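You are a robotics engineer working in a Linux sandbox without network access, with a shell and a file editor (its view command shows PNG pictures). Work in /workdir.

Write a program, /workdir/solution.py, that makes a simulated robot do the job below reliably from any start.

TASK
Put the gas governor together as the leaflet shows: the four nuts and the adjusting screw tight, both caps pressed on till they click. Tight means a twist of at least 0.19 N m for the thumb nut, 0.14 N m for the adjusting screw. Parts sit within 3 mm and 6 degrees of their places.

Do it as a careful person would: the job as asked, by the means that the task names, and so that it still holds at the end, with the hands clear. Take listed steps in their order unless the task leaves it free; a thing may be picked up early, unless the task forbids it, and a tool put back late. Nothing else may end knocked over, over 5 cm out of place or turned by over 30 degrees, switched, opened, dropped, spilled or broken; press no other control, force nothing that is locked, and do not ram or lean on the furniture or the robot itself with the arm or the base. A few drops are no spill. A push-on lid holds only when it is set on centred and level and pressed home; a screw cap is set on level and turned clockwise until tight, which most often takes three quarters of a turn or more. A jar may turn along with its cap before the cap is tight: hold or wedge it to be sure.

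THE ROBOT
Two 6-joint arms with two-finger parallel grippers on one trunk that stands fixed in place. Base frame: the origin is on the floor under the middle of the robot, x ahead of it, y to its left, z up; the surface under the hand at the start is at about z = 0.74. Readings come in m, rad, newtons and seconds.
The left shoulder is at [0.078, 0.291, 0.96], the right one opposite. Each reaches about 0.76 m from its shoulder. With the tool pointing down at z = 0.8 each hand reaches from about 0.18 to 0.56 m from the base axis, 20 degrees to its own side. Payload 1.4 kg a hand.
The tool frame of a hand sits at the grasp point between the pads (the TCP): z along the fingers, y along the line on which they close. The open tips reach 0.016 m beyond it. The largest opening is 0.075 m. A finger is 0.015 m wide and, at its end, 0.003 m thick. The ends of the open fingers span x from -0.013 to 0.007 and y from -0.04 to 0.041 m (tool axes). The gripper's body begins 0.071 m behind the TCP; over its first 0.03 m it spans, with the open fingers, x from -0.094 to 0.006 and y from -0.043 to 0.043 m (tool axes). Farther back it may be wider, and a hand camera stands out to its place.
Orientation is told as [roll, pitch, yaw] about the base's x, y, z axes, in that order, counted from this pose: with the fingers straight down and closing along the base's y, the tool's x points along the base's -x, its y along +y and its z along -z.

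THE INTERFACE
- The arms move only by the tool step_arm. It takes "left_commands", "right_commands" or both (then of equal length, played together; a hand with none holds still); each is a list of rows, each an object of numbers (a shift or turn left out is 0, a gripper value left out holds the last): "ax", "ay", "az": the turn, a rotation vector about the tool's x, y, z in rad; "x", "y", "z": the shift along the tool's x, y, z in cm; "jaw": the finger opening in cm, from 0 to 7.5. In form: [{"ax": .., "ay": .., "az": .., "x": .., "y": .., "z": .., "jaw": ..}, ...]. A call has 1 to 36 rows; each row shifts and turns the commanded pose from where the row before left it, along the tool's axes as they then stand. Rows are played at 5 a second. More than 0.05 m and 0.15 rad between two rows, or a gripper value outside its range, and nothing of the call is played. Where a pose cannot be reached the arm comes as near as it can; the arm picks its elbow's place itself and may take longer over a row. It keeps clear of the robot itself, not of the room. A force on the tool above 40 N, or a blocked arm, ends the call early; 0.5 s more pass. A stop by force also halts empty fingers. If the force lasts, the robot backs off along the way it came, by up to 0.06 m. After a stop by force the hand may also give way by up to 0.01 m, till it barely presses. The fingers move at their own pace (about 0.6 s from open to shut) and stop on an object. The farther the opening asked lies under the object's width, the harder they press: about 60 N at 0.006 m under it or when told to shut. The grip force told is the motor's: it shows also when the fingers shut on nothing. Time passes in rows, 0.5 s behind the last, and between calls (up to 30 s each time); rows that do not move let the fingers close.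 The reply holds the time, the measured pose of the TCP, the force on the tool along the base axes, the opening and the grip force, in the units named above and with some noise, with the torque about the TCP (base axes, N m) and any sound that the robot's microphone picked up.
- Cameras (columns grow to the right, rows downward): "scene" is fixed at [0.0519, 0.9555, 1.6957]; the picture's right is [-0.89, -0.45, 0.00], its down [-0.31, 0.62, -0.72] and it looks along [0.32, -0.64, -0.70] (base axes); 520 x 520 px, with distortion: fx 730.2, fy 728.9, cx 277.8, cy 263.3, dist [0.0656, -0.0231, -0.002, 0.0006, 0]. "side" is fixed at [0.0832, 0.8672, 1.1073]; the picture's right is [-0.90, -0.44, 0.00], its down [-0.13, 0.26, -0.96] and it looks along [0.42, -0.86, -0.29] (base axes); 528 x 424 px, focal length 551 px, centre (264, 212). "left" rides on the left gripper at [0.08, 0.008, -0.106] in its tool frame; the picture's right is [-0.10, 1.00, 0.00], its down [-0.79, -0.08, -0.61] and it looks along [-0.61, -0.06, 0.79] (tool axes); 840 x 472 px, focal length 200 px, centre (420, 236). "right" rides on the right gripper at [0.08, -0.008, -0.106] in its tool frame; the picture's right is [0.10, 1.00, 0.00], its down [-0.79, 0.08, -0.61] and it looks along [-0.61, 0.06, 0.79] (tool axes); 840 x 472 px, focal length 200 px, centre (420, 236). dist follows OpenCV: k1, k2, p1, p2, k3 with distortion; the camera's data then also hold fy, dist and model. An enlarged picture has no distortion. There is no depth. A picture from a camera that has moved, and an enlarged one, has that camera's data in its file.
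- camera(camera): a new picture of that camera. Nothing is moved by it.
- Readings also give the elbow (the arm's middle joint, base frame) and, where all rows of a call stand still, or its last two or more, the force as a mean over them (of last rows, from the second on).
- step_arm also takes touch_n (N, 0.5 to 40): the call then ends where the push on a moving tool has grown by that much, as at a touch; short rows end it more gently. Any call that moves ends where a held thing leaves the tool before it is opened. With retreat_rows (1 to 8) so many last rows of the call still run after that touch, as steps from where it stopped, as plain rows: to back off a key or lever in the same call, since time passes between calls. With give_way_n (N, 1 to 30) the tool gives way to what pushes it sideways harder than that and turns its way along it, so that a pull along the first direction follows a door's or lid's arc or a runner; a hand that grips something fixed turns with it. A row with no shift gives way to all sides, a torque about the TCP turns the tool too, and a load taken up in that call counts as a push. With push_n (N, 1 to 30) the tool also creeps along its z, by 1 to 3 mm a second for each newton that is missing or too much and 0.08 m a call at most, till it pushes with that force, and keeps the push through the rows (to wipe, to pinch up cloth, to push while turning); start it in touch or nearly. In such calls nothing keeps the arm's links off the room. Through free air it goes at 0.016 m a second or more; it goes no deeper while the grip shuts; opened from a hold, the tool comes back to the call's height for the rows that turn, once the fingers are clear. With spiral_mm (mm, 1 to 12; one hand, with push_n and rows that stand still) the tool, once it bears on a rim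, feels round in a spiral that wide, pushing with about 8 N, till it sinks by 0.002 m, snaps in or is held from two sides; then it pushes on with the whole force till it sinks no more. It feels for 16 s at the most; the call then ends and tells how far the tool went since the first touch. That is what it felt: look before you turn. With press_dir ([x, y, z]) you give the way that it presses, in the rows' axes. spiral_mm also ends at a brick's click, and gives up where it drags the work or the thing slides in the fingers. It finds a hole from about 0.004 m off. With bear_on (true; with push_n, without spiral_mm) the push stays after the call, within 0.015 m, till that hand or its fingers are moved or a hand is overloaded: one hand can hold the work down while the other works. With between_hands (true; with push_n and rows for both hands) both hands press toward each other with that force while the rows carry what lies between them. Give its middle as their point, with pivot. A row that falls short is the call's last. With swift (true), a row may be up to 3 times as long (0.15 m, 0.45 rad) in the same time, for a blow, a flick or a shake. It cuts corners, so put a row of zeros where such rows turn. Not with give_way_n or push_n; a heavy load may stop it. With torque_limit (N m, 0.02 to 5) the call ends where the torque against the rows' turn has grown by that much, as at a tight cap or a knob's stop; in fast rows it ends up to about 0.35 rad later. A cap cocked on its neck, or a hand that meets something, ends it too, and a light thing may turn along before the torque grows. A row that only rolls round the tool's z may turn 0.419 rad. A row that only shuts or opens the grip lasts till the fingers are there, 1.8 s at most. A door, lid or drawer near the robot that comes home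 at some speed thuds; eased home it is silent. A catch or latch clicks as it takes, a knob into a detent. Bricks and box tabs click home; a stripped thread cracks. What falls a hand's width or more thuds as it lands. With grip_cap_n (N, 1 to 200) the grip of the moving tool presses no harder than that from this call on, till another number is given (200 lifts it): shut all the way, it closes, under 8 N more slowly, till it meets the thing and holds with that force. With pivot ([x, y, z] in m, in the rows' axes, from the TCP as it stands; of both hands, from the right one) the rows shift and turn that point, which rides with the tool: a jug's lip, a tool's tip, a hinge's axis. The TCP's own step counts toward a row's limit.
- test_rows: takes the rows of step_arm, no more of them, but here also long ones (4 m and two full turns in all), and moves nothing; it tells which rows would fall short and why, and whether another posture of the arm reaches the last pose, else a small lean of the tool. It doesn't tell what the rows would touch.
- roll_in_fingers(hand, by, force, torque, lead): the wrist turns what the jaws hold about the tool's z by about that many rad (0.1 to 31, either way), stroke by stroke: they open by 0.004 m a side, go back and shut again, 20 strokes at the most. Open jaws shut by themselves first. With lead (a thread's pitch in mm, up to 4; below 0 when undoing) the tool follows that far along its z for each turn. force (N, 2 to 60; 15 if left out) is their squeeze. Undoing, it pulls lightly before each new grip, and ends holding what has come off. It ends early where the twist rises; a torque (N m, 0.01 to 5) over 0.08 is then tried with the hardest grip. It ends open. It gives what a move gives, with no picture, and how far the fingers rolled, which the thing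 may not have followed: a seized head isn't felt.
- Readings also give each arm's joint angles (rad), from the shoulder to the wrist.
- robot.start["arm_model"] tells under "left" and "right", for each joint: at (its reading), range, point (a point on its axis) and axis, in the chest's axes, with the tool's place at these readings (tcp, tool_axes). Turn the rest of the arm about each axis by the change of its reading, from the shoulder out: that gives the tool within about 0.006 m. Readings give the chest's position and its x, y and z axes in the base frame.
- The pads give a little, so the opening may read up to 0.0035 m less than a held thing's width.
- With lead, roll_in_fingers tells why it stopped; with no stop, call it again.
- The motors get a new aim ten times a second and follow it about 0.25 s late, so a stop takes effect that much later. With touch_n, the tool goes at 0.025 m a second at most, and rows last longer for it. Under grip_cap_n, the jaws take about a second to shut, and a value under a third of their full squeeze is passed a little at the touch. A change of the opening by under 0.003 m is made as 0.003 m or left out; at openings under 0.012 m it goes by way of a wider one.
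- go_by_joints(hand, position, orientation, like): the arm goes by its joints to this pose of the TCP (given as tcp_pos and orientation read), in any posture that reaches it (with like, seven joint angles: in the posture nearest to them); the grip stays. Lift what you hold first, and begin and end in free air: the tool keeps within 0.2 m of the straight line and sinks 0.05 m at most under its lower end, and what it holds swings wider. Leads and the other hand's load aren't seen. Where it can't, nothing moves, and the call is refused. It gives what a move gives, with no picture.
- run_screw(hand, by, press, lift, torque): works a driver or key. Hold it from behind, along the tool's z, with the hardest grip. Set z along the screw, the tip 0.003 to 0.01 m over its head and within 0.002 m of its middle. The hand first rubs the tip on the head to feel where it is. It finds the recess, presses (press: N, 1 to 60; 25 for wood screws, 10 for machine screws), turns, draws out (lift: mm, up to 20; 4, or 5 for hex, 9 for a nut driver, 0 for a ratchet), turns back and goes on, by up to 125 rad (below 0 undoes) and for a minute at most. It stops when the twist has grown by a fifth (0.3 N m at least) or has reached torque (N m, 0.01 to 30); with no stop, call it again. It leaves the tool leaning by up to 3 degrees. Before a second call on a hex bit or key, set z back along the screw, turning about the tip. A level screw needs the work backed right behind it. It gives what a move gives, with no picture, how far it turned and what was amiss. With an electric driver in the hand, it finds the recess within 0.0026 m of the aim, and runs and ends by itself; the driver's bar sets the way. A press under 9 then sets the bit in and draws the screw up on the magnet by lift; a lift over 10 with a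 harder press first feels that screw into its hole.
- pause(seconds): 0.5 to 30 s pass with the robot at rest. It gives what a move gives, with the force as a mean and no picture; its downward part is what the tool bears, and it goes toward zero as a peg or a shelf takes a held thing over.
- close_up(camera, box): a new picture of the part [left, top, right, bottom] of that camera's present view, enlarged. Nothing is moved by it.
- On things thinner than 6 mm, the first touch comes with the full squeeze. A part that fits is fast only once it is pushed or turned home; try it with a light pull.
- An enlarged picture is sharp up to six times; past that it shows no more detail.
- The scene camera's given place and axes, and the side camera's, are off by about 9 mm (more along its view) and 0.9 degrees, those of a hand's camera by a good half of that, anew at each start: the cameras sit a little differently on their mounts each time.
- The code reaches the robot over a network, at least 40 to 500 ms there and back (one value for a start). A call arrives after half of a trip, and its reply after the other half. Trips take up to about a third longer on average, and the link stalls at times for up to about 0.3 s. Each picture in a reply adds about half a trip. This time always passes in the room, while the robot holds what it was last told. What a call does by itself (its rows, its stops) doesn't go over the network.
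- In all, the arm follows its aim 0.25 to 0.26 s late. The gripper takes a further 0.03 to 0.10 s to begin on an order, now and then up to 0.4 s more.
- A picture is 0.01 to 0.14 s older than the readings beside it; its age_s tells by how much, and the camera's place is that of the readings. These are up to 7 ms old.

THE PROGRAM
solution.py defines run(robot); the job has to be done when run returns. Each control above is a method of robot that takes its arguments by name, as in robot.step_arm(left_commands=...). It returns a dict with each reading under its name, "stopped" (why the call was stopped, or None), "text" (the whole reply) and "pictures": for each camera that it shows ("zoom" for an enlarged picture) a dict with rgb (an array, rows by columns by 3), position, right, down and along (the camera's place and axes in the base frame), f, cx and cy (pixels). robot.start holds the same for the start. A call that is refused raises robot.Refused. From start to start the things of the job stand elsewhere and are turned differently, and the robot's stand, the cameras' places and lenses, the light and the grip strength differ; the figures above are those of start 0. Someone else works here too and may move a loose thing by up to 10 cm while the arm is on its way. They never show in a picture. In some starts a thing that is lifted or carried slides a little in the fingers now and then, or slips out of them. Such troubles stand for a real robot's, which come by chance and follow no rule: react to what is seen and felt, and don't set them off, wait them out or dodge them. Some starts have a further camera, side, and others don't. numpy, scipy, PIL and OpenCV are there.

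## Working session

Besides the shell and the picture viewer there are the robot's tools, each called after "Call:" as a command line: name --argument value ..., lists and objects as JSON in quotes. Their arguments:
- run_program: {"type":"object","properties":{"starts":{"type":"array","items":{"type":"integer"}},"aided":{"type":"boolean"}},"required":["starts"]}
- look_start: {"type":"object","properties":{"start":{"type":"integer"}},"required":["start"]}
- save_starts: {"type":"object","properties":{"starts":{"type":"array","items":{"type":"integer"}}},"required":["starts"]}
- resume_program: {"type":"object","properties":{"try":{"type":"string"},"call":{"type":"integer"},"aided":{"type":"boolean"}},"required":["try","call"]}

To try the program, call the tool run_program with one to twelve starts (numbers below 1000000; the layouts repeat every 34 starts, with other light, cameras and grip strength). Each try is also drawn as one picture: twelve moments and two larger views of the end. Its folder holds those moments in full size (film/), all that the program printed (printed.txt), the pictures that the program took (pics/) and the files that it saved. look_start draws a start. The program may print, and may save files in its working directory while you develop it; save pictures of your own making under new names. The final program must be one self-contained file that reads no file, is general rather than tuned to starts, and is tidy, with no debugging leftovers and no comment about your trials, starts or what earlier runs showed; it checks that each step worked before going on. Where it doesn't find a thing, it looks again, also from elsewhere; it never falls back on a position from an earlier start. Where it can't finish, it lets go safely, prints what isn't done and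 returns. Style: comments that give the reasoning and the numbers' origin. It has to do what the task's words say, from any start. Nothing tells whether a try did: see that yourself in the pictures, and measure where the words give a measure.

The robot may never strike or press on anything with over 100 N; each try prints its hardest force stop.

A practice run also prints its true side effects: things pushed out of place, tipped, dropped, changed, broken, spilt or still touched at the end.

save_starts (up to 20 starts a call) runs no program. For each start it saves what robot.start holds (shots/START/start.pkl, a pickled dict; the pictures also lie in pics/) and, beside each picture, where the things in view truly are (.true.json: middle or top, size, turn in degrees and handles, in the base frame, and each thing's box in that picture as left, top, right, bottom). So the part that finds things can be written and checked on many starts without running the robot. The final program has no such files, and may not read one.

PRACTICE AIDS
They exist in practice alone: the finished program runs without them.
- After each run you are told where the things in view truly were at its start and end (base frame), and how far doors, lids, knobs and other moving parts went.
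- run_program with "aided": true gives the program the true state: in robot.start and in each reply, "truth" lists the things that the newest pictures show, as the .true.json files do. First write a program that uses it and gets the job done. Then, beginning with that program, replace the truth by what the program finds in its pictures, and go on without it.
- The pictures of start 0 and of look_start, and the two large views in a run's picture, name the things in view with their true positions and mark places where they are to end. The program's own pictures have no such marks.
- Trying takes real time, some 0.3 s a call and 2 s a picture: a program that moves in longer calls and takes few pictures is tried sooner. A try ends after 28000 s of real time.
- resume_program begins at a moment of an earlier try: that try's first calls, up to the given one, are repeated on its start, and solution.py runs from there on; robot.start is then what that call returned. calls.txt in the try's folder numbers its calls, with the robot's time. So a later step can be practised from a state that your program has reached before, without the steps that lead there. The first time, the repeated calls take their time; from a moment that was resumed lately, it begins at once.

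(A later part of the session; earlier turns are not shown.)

```bash
cd /workdir && for f in dev/dbg.py dev/main.py dev/build.py dev/resume.py dev/q8.py dev/e11.py dev/e13.py tools/sum.sh; do echo "=== $f"; cat $f; done; ls dev tools start0/pics
```

```text
=== dev/dbg.py
import pickle as _pk, time as _time, os as _os, traceback as _tb
from PIL import Image as _Im
np.set_printoptions(precision=2,suppress=True,linewidth=170,floatmode='fixed')
NAMES={'governor body':'body','governor cover':'cover'}
def overlay(view,items):
    im=view.rgb.copy()
    for shape,pose,*others in items:
        pts,_=view.visible_edges(shape,pose,others[0] if others else ())
        for u,w in view.project(pose@pts):
            if abs(u)<3000 and abs(w)<3000: cv2.circle(im,(int(round(u*8)),int(round(w*8))),9,(255,0,255),-1,cv2.LINE_AA,3)
    return im
_N=[0];_LOG=[None];_T={};_H=[None]
def say(*a):
    if _LOG[0] is None: _LOG[0]=open('log.txt','w',buffering=1)
    print(*a,file=_LOG[0])
def log(tag,name,fit,delta,view=None,items=()):
    _N[0]+=1
    say('#%d'%_N[0],tag,name,'%.2f/%d'%(fit.support,fit.shown),delta)
    if view is not None:
        _os.makedirs('dbg',exist_ok=True)
        _Im.fromarray(overlay(view,items)).save('dbg/%03d.jpg'%_N[0],quality=80)
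def rd(a,tag=''):
    r=a.link.reply
    say('t%.0f'%r['time_s'],a.name[0],tag,'p',a.pose.t,'F',a.reading('wrist_force'),'w%.1f g%.0f'%(a.opening,a.reading('grasp_force')),(r['stopped'] or '')[:60])
_call=Link.call
def _logged(self,control,**a):
    r=_call(self,control,**a)
    for l in r['text'].split('\n'):
        if not l.startswith(('time_s','left','right','chest','stopped')) and l.strip() and 'mean' not in l: say('  >> t%.0f'%r['time_s'],l[:200])
    if r['stopped'] and 'changed by as much' not in r['stopped']: say('  STOP t%.0f'%r['time_s'],r['stopped'][:200])
    return r
Link.call=_logged
def truth_now(H):
    if 'truth' not in H.link.robot.start: return []
    T=H.link.robot.camera(camera=(H.active or H.arms[0]).name)['truth']
    return [dict(t,name=NAMES.get(t['name'],t['name'])) for t in T]
def check(H,step):
    T=truth_now(H);b=[t for t in T if t['name']=='body'] or [t for t in T if t['name']=='cover']
    if not b: return
    b=b[0];P=standing(np.array(b['centre'][:2])*1000,math.radians(b['yaw']))
    c=[(P.inv()@[*np.array(t['centre'][:2])*1000,1000*t['foot_top_z'][0]],t) for t in T if t['name']==step.name]
    if not c: return say('TRUE',step.name,'hidden')
    p,t=min(c,key=lambda c:np.linalg.norm(c[0][:2]-step.at))
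    say('TRUE',step.name,np.round(p-[*step.at,0]),'seat',step.seat,'tilt',t['tilt'],'rel %.0f'%math.degrees(wrap(math.radians(t['yaw']-b['yaw']))),'body',P.t[:2],b['yaw'])
def check_survey(H):
    say('surveyed',H.link.reply['time_s'],[(t.name,t.pose and np.round(t.pose.t[:2]).tolist()) for t in H.bench.things])
def dump(H):
    link=H.link;_os.makedirs('state',exist_ok=True)
    st=dict(arms=[(a.mount.t,a.mount.R,a.error,a.lens) for a in H.arms],things=[(t.name,t.pose and (t.pose.t,t.pose.R)) for t in H.bench.things],
        maps=(H.bench.on_mat.astype('f2'),H.bench.unblocked.astype('f2')),active=H.active and H.active.name,steps=[(s.placed,s.turned) for s in H.steps],t=link.reply['time_s'])
    _pk.dump(st,open('state/%04d.pkl'%link.reply['time_s'],'wb'))
def restore(robot):
    import zlib,base64
    D=_pk.loads(zlib.decompress(base64.b64decode(STATE)))
    H=Assembler.__new__(Assembler);H.link=Link(robot);H.bench=Bench();H.reserved=[];H.arms=[]
    for name,(t,R,e,lens) in zip(('left','right'),D['arms']):
        a=Arm.__new__(Arm);a.link,a.name,a.side=H.link,name,1 if name=='left' else -1
        a.base=np.array([60.,300.*a.side]);a.mount=Pose(t,R);a.error=np.array(e);a.lens=lens;a.held=a.grip=None;H.arms.append(a)
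    H.active={'left':H.arms[0],'right':H.arms[1],None:None}[D['active']]
    H.bench.things=[Thing(n,p and Pose(*p)) for n,p in D['things']];b=H.bench.body=H.bench.things[0]
    H.bench.on_mat,H.bench.unblocked=[cv2.resize(m.astype('f4')*2,None,fx=3,fy=3)[1:,1:][:430,:760] for m in D['maps']]
    S=leaflet();k=len(S)-len(D['steps']);H.steps=S[k:]
    for s in S[:k]: b.shape=b.shape.plus(SHAPES[s.name],(*s.at,s.seat))
    for s,(p,t) in zip(H.steps,D['steps']): s.placed,s.turned=p,t
    H.calibrate=lambda:None;H.link.call('pause',seconds=.5)
    return H
=== dev/main.py
def run(robot):
    t0=_time.time();H=Assembler(robot)
    try: H.assemble();say('DONE',H.link.reply['time_s'],'real',round(_time.time()-t0))
    except Exception as e:
        say('FAILED',repr(e),H.link.reply['time_s'],'real',round(_time.time()-t0));say(_tb.format_exc()[-900:])
=== dev/build.py
"""python3 dev/build.py [exp.py ...]: joins src/*.py (and experiments) into solution.py; with no experiment the #DBG lines go"""
import glob,sys
txt=''.join(open(f).read() for f in sorted(glob.glob('/workdir/src/[0-9]*.py')))
clean=''.join(l for l in txt.splitlines(True) if not l.rstrip().endswith('#DBG'))
open('/workdir/dev/sol.py','w').write(clean)
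for f in sys.argv[1:]: txt+='\n'+open(f).read()
open('/workdir/solution.py','w').write(txt if sys.argv[1:] else clean)
=== dev/resume.py
"""python3 dev/resume.py RUN TIME : writes dev/_state.py from the dump at that time, prints the call number"""
import sys,re,pickle,zlib,base64,glob,numpy as np
run,t=sys.argv[1],int(sys.argv[2])
f=min(glob.glob(f'/workdir/runs/{run}/state/*.pkl'),key=lambda f:abs(int(f[-8:-4])-t))
D=pickle.load(open(f,'rb'));D['maps']=[np.clip(m[::3,::3]/2,-120,120).astype('i1') for m in D['maps']]
calls=[l.split() for l in open(f'/workdir/runs/{run}/calls.txt') if re.match(r'\s*\d+ ',l)]
print([' '.join(c) for c in calls if abs(float(c[1])-D['t'])<1.2],D['t'],len(D['steps']))
open('/workdir/dev/_state.py','w').write('STATE=%r\n'%base64.b64encode(zlib.compress(pickle.dumps(D))))
=== dev/q8.py
"""offline planner on true layouts"""
from sol import *
import sol,pickle,glob,sys,json,time
np.set_printoptions(precision=0,suppress=True,linewidth=170)
class R: pass
class Fake(Assembler):
    def pick(self,g): g.arm.held,g.arm.grip=g.thing,g.grip;self.n.append(g.thing.name[:6]+g.arm.name[0].upper()+('%d'%round(math.degrees(g.tilt)) if g.tilt else ''))
    def set_down(self,arm,place): arm.held.pose=place;arm.held=None;self.n[-1]+='*'
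sol.say=lambda *a:None
for s in range(int(sys.argv[1]),20,2):
    r=R();r.start=pickle.load(open(f'/workdir/shots/{s}/start.pkl','rb'))
    T=json.load(open(glob.glob(f'/workdir/shots/{s}/pics/*scene*.true.json')[0]));T=T if isinstance(T,list) else T.get('things',T)
    H=Fake(r);H.n=[];t0=time.time();H.bench.on_mat=H.bench.unblocked=np.full(Plan.POINTS.shape[:2],300.)
    for t in T:
        c=[x for x in H.bench.missing() if x.name==t['name'].replace('governor ','')]
        if c: c[0].pose=standing(np.array(t['centre'][:2])*1000,math.radians(t['yaw']))
    b=H.bench.body;p0=b.pose.t[:2]
    sw=[]
    try:
        for i in range(8):
            if H.suits(b.pose,2): break
            H.arrange()
        sw=[]
        for st in H.steps:
            arms=H.workers(st)
            if not arms: raise Trouble('no worker '+st.name+str(st.at)+' d%.0f'%min(a.distance(b.pose.t) for a in H.arms))
            part=min((t for t in H.bench.others() if t.name==st.name),key=lambda t:min(a.distance(t.pose.t) for a in arms))
            a=H.fetch(part,arms);a.held=None;H.n.pop();H.bench.things.remove(part);b.shape=b.shape.plus(part.shape,(*st.at,st.seat))
            if st.turns or 'cap' in st.name: sw.append(3*(len(H.swing(a,st))-1))
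    except Trouble as e: print('   TROUBLE',e)
    print(s,p0,'->',b.pose.t[:2],round(math.degrees(b.pose.yaw)),' '.join(H.n),sw,'%.0fs'%(time.time()-t0))
=== dev/e11.py
def run(robot):
    i0=Handler.inspect
    def insp(self,arm):
        try: i0(self,arm)
        except Trouble: pass
    Handler.inspect=insp
    H=restore(robot);step=H.steps[0];body=H.bench.body
    part=[t for t in H.bench.things if t.name=='diaphragm'][0]
    arm=H.fetch(part,H.workers(step))
    swing=H.swing(arm,step);heading=swing[len(swing)//2]
    def tool(height,d=(0,0)):
        yaw=heading-heading_of(arm.grip.inv());yaw+=wrap(body.pose.yaw-yaw,math.pi/2)
        return Pose(body.pose@[*d,height],about_z(yaw))@arm.grip.inv()
    aside=max((110*side*tool(0).R[:,1] for side in (1,-1)),key=lambda shift:min(arm.margin(tool(78).moved(shift)),0.1)+shift[0]/5000)
    try:
      for d in TRIALS:
        H.travel(arm,H.above(arm,tool(78).moved(aside)));H.inspect(arm);H.observe(arm,body)
        H.travel(arm,tool(80));H.inspect(arm)
        x=unit(tool(0).R[:,0]*[1,1,0]);y=unit(tool(0).R[:,1]*[1,1,0]);off=-4*x+d[0]*x+d[1]*y
        arm.settle(tool(75).moved(off),0.5)
        H.lower(arm,tool(67).moved(off),3)
        say('grip dir',round(math.degrees(wrap(heading_of(arm.pose)-body.pose.yaw,math.pi/2))),(body.pose.inv()@arm.pose@arm.grip).t);check(H,step)
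        at=arm.pose;hub=at@arm.grip
        arm.jaws(35);arm.link.call('pause',seconds=.5)
        say('RELAXED',d,arm.opening);check(H,step)
        p=Pose(hub.t+(9+16)*UP-23*x,pointing_down(heading_of(at)))
        arm.line(at.raised(4),stride=4);arm.settle(p,.7,stride=8);arm.jaws(0,grip_cap_n=10)
        check(H,step)
        arm.line(p.moved(14*x),stride=1)
        say('PUSHED');check(H,step)
        arm.line(arm.pose.raised(10),opening=36)
        T=[t for t in truth_now(H) if t['name']=='diaphragm'][0]
        zc=1000*T['foot_top_z'][0]-740+49*math.sin(math.radians(T['tilt']))
        if T['tilt']>3: break
        arm.settle(tool(zc),0.7,stride=5)
        seat=tool(46)@arm.grip
        arm.jaws(0,grip_cap_n=3);rd(arm,'shut');arm.grip=arm.pose.inv()@seat
        arm.line(tool(80),stride=3);rd(arm,'lifted');check(H,step)
        arm.jaws(30) if 0 else None
    except Trouble as e: say('T',e)
TRIALS=[(0,-1.2),(0,1.2),(1.2,0),(0,0),(0,-2),(0,2),(-1.5,0)]
=== dev/e13.py
def run(robot):
    H=restore(robot);step=H.steps[0];body=H.bench.body;arm=H.arms[0];H.active=arm
    H.bench.things=[t for t in H.bench.things if t.name!='thumb nut']
    swing=H.swing(arm,step);say('swing',math.degrees(swing[0]-swing[-1]))
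    def tr():
        T=truth_now(H);c=[t for t in T if t['name']=='cover'][0];P=standing(np.array(c['centre'][:2])*1000,body.pose.yaw)
        n=min([t for t in T if t['name']=='thumb nut'],key=lambda t:np.linalg.norm((P.inv()@(np.array(t['centre'])*1000))[:2]-step.at))
        b=[t for t in T if t['name']=='body'][0]
        return 'past %.0f body %.0f'%(math.degrees(wrap(math.radians(SEAT-n['yaw']+b['yaw']))),b['yaw']),P.t[:2]
    H.observe(arm,body,6)
    for k in range(3):
        arm.jaws(32);arm.settle(H.hand_at(step,swing[0],step.tips),.6,stride=6);arm.jaws(0,grip_cap_n=200)
        rd(arm,'shut');z0=arm.pose.t[2]
        headings=np.arange(swing[0],max(swing[-1],swing[0]-1.3),-0.1)
        path=[arm.as_read(H.hand_at(step,h,step.tips-DEPTH)) for h in headings]
        r=arm.play([path[0]]*4);rd(arm,'pushed')
        for before,after in zip(path,path[1:]):
            r=arm.play([after]*4,origin=before)
            say('M',arm.reading('moment'),'F',arm.reading('wrist_force'),'dz %.1f'%(arm.pose.t[2]-z0),*tr())
            if arm.reading('moment')[2]>.36: break
        else: continue
        break
    arm.jaws(32);say(*tr())
SEAT=169;DEPTH=8
=== tools/sum.sh
#!/bin/bash
# usage: sum.sh RUN [pattern]
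for d in runs/$1_start*; do echo "== $d"; grep -E "${2:-^(TROUBLE|FAILED|DONE|  STOP|spiral|twists)}" $d/log.txt | cut -c1-${3:-150}; done
dev:
__pycache__
_state.py
base.py
build.py
dbg.py
e1.py
e10.py
e11.py
e12.py
e13.py
e2.py
e3.py
e4.py
e5.py
e6.py
e7.py
e8.py
e9.py
edge0.py
m1.pkl
m1.py
m2.pkl
m2.py
m3.py
m4.py
m5.py
main.py
maps.py
plan_view.py
q1.py
q2.py
q3.py
q4.py
q5.py
q6.py
q7.py
q8.py
q9.py
resume.py
sol.py
t1.py
t2.py
t3.py
t4.py
t5.py
t6.py
t6b.py

start0/pics:
000_left.json
000_left.png
000_right.json
000_right.png
000_scene.json
000_scene.png
000_side.json
000_side.png

tools:
dump.py
mont.py
sum.sh
```

View /workdir/start0/pics/000_scene.png

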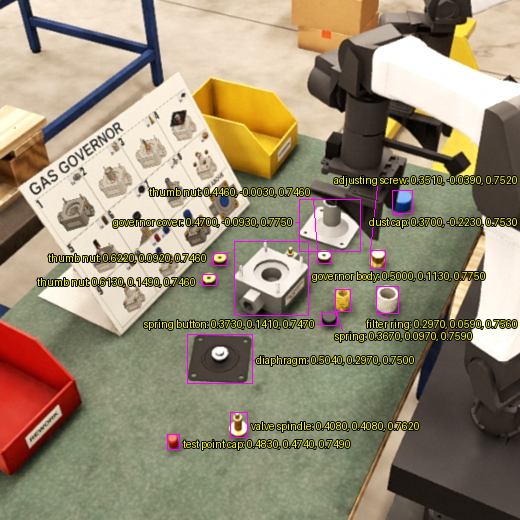

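```bash
cd /workdir && tools/sum.sh 029 '^(STEP|TROUBLE|FAILED|DONE|  STOP|spiral|ends|TRUE|#[0-9]+ height)' 140 | sed -n '/start7/,$p' | head -120
```

```text
== runs/029_start7
STEP filter ring 189.3
ends filter ring [ 0.11 -0.13 13.36] 17
#45 height filter ring 0.80/128 [ 0.40  0.54 11.75 12.00  0.05]
TRUE filter ring [ 1.00  0.00 12.00] seat 12 tilt 0 rel -114 body [400.00 222.00] 82.0
STEP valve spindle 271.9
ends valve spindle [ 0.27  0.80 10.94] 12
#53 height valve spindle 0.47/109 [-0.36  1.21 12.48 12.00  0.08]
TRUE valve spindle [ 1.00  1.00 12.00] seat 12 tilt 0 rel 45 body [400.00 222.00] 82.0
STEP diaphragm 313.3
ends diaphragm [ 0.25 -0.11 67.73] 70
#65 height diaphragm 0.31/313 [ 0.18 -0.25 60.26 46.00  2.26]
TRUE diaphragm [ 2.00 -1.00 49.00] seat 46 tilt 11 rel 90 body [400.00 222.00] 82.0
#66 height diaphragm 0.26/312 [-0.33  0.62 46.43 46.00  0.17]
TRUE diaphragm [ 0.00  0.00 46.00] seat 46 tilt 0 rel 90 body [400.00 222.00] 82.0
STEP spring 407.0
ends spring [-0.21  0.85 58.47] 60
#74 height spring 0.58/135 [ 0.13  0.96 60.76 60.00  0.41]
TRUE spring [ 1.00  0.00 60.00] seat 60 tilt 0 rel -139 body [400.00 222.00] 82.0
STEP spring button 442.9
ends spring button [ 0.14  0.66 92.19] 93
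#83 height spring button 0.63/133 [-0.84  0.50 92.58 93.00  0.49]
TRUE spring button [ 1.00  1.00 93.00] seat 93 tilt 0 rel -138 body [400.00 222.00] 82.0
STEP cover 487.4
ends cover [ 0.48  0.80 72.69] 48
  STOP t587 stopped in row 36 (left hand): it sank and bears again, or is held from two sides; the commanded pose is now the measured one
spiral cover [-1.09  0.16 50.88] 48
#95 height cover 0.72/371 [-0.69 -1.14 50.86 48.00  0.18]
TRUE cover [ 0.00  0.00 48.00] seat 48 tilt 0 rel 179 body [400.00 222.00] 82.0
STEP thumb nut 591.5
ends thumb nut [39.49 38.73 59.36] 60
#109 height thumb nut 0.73/155 [39.56 38.86 59.52 54.00  0.20]
TRUE thumb nut [-0.00 -0.00 60.00] seat 54 tilt 0 rel 149 body [400.00 222.00] 82.0
TRUE thumb nut [-0.00 -0.00 54.00] seat 54 tilt 0 rel -115 body [400.00 222.00] 82.0
#117 height thumb nut 0.14/155 [39.14 38.63 55.96 54.00  0.79]
TRUE thumb nut [-0.00 -1.00 54.00] seat 54 tilt 0 rel 119 body [394.00 218.00] 69.0
STEP thumb nut 920.3
TROUBLE the body is not where it was 991.2
STEP thumb nut 1071.2
ends thumb nut [-39.25 -38.58  60.02] 60
#140 height thumb nut 0.76/155 [-38.62 -39.17  59.90  54.00   0.29]
TRUE thumb nut [-1.00  0.00 60.00] seat 54 tilt 0 rel -22 body [394.00 218.00] 69.0
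TRUE thumb nut [-0.00 -1.00 54.00] seat 54 tilt 0 rel 31 body [394.00 218.00] 69.0
#146 height thumb nut 0.50/148 [-39.58 -38.49  52.50  54.00   2.25]
TRUE thumb nut [-1.00  0.00 54.00] seat 54 tilt 0 rel -51 body [396.00 218.00] 66.0
STEP thumb nut 1257.6
ends thumb nut [-38.92  39.41  59.67] 60
#160 height thumb nut 0.74/155 [-39.66  38.98  60.10  54.00   0.38]
TRUE thumb nut [-0.00  0.00 60.00] seat 54 tilt 0 rel 155 body [396.00 218.00] 66.0
TRUE thumb nut [-0.00  0.00 54.00] seat 54 tilt 0 rel -98 body [396.00 218.00] 66.0
#168 height thumb nut 0.09/152 [-39.24  39.01  52.93  54.00   1.36]
TRUE thumb nut [ 0.00  0.00 54.00] seat 54 tilt 0 rel 120 body [396.00 217.00] 61.0
STEP thumb nut 1584.3
ends thumb nut [ 39.21 -38.76  59.98] 60
#181 height thumb nut 0.72/155 [ 38.97 -38.98  60.24  54.00   0.22]
TRUE thumb nut [ 1.00 -0.00 60.00] seat 54 tilt 0 rel 169 body [396.00 217.00] 61.0
TRUE thumb nut [-0.00 -0.00 54.00] seat 54 tilt 0 rel -138 body [396.00 218.00] 61.0
#187 height thumb nut 0.09/155 [ 38.99 -38.66  57.96  54.00   0.21]
TRUE thumb nut [-0.00 -0.00 54.00] seat 54 tilt 0 rel 134 body [394.00 229.00] 42.0
STEP adjusting screw 1824.6
TROUBLE the body is not where it was 1850.0
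STEP adjusting screw 1929.7
ends adjusting screw [  0.96  -1.46 111.45] 113
#205 height adjusting screw 0.71/149 [  0.59  -0.97 112.05 108.00   0.43]
TRUE adjusting screw [  0.00   0.00 113.00] seat 108 tilt 0 rel -41 body [394.00 229.00] 42.0
TRUE adjusting screw [  0.00   0.00 108.00] seat 108 tilt 0 rel -25 body [394.00 229.00] 42.0
#209 height adjusting screw 0.75/145 [  0.71   0.48 108.10 108.00   0.74]
TRUE adjusting screw [  0.00   0.00 108.00] seat 108 tilt 0 rel -41 body [394.00 229.00] 42.0
STEP test point cap 2039.3
ends test point cap [64.70  0.37 43.07] 46
#217 height test point cap 0.80/84 [64.34 -0.32 42.35 43.00  0.31]
TRUE test point cap [-0.00  1.00 43.00] seat 43 tilt 0 rel -168 body [394.00 229.00] 42.0
STEP dust cap 2092.3
ends dust cap [  0.76  -0.29 111.98] 114
#230 height dust cap 0.72/159 [  0.69  -0.43 108.96 111.00   0.13]
TRUE dust cap [  0.00   0.00 110.00] seat 111 tilt 0 rel -121 body [394.00 229.00] 42.0
DONE 2188.5 real 1260
```

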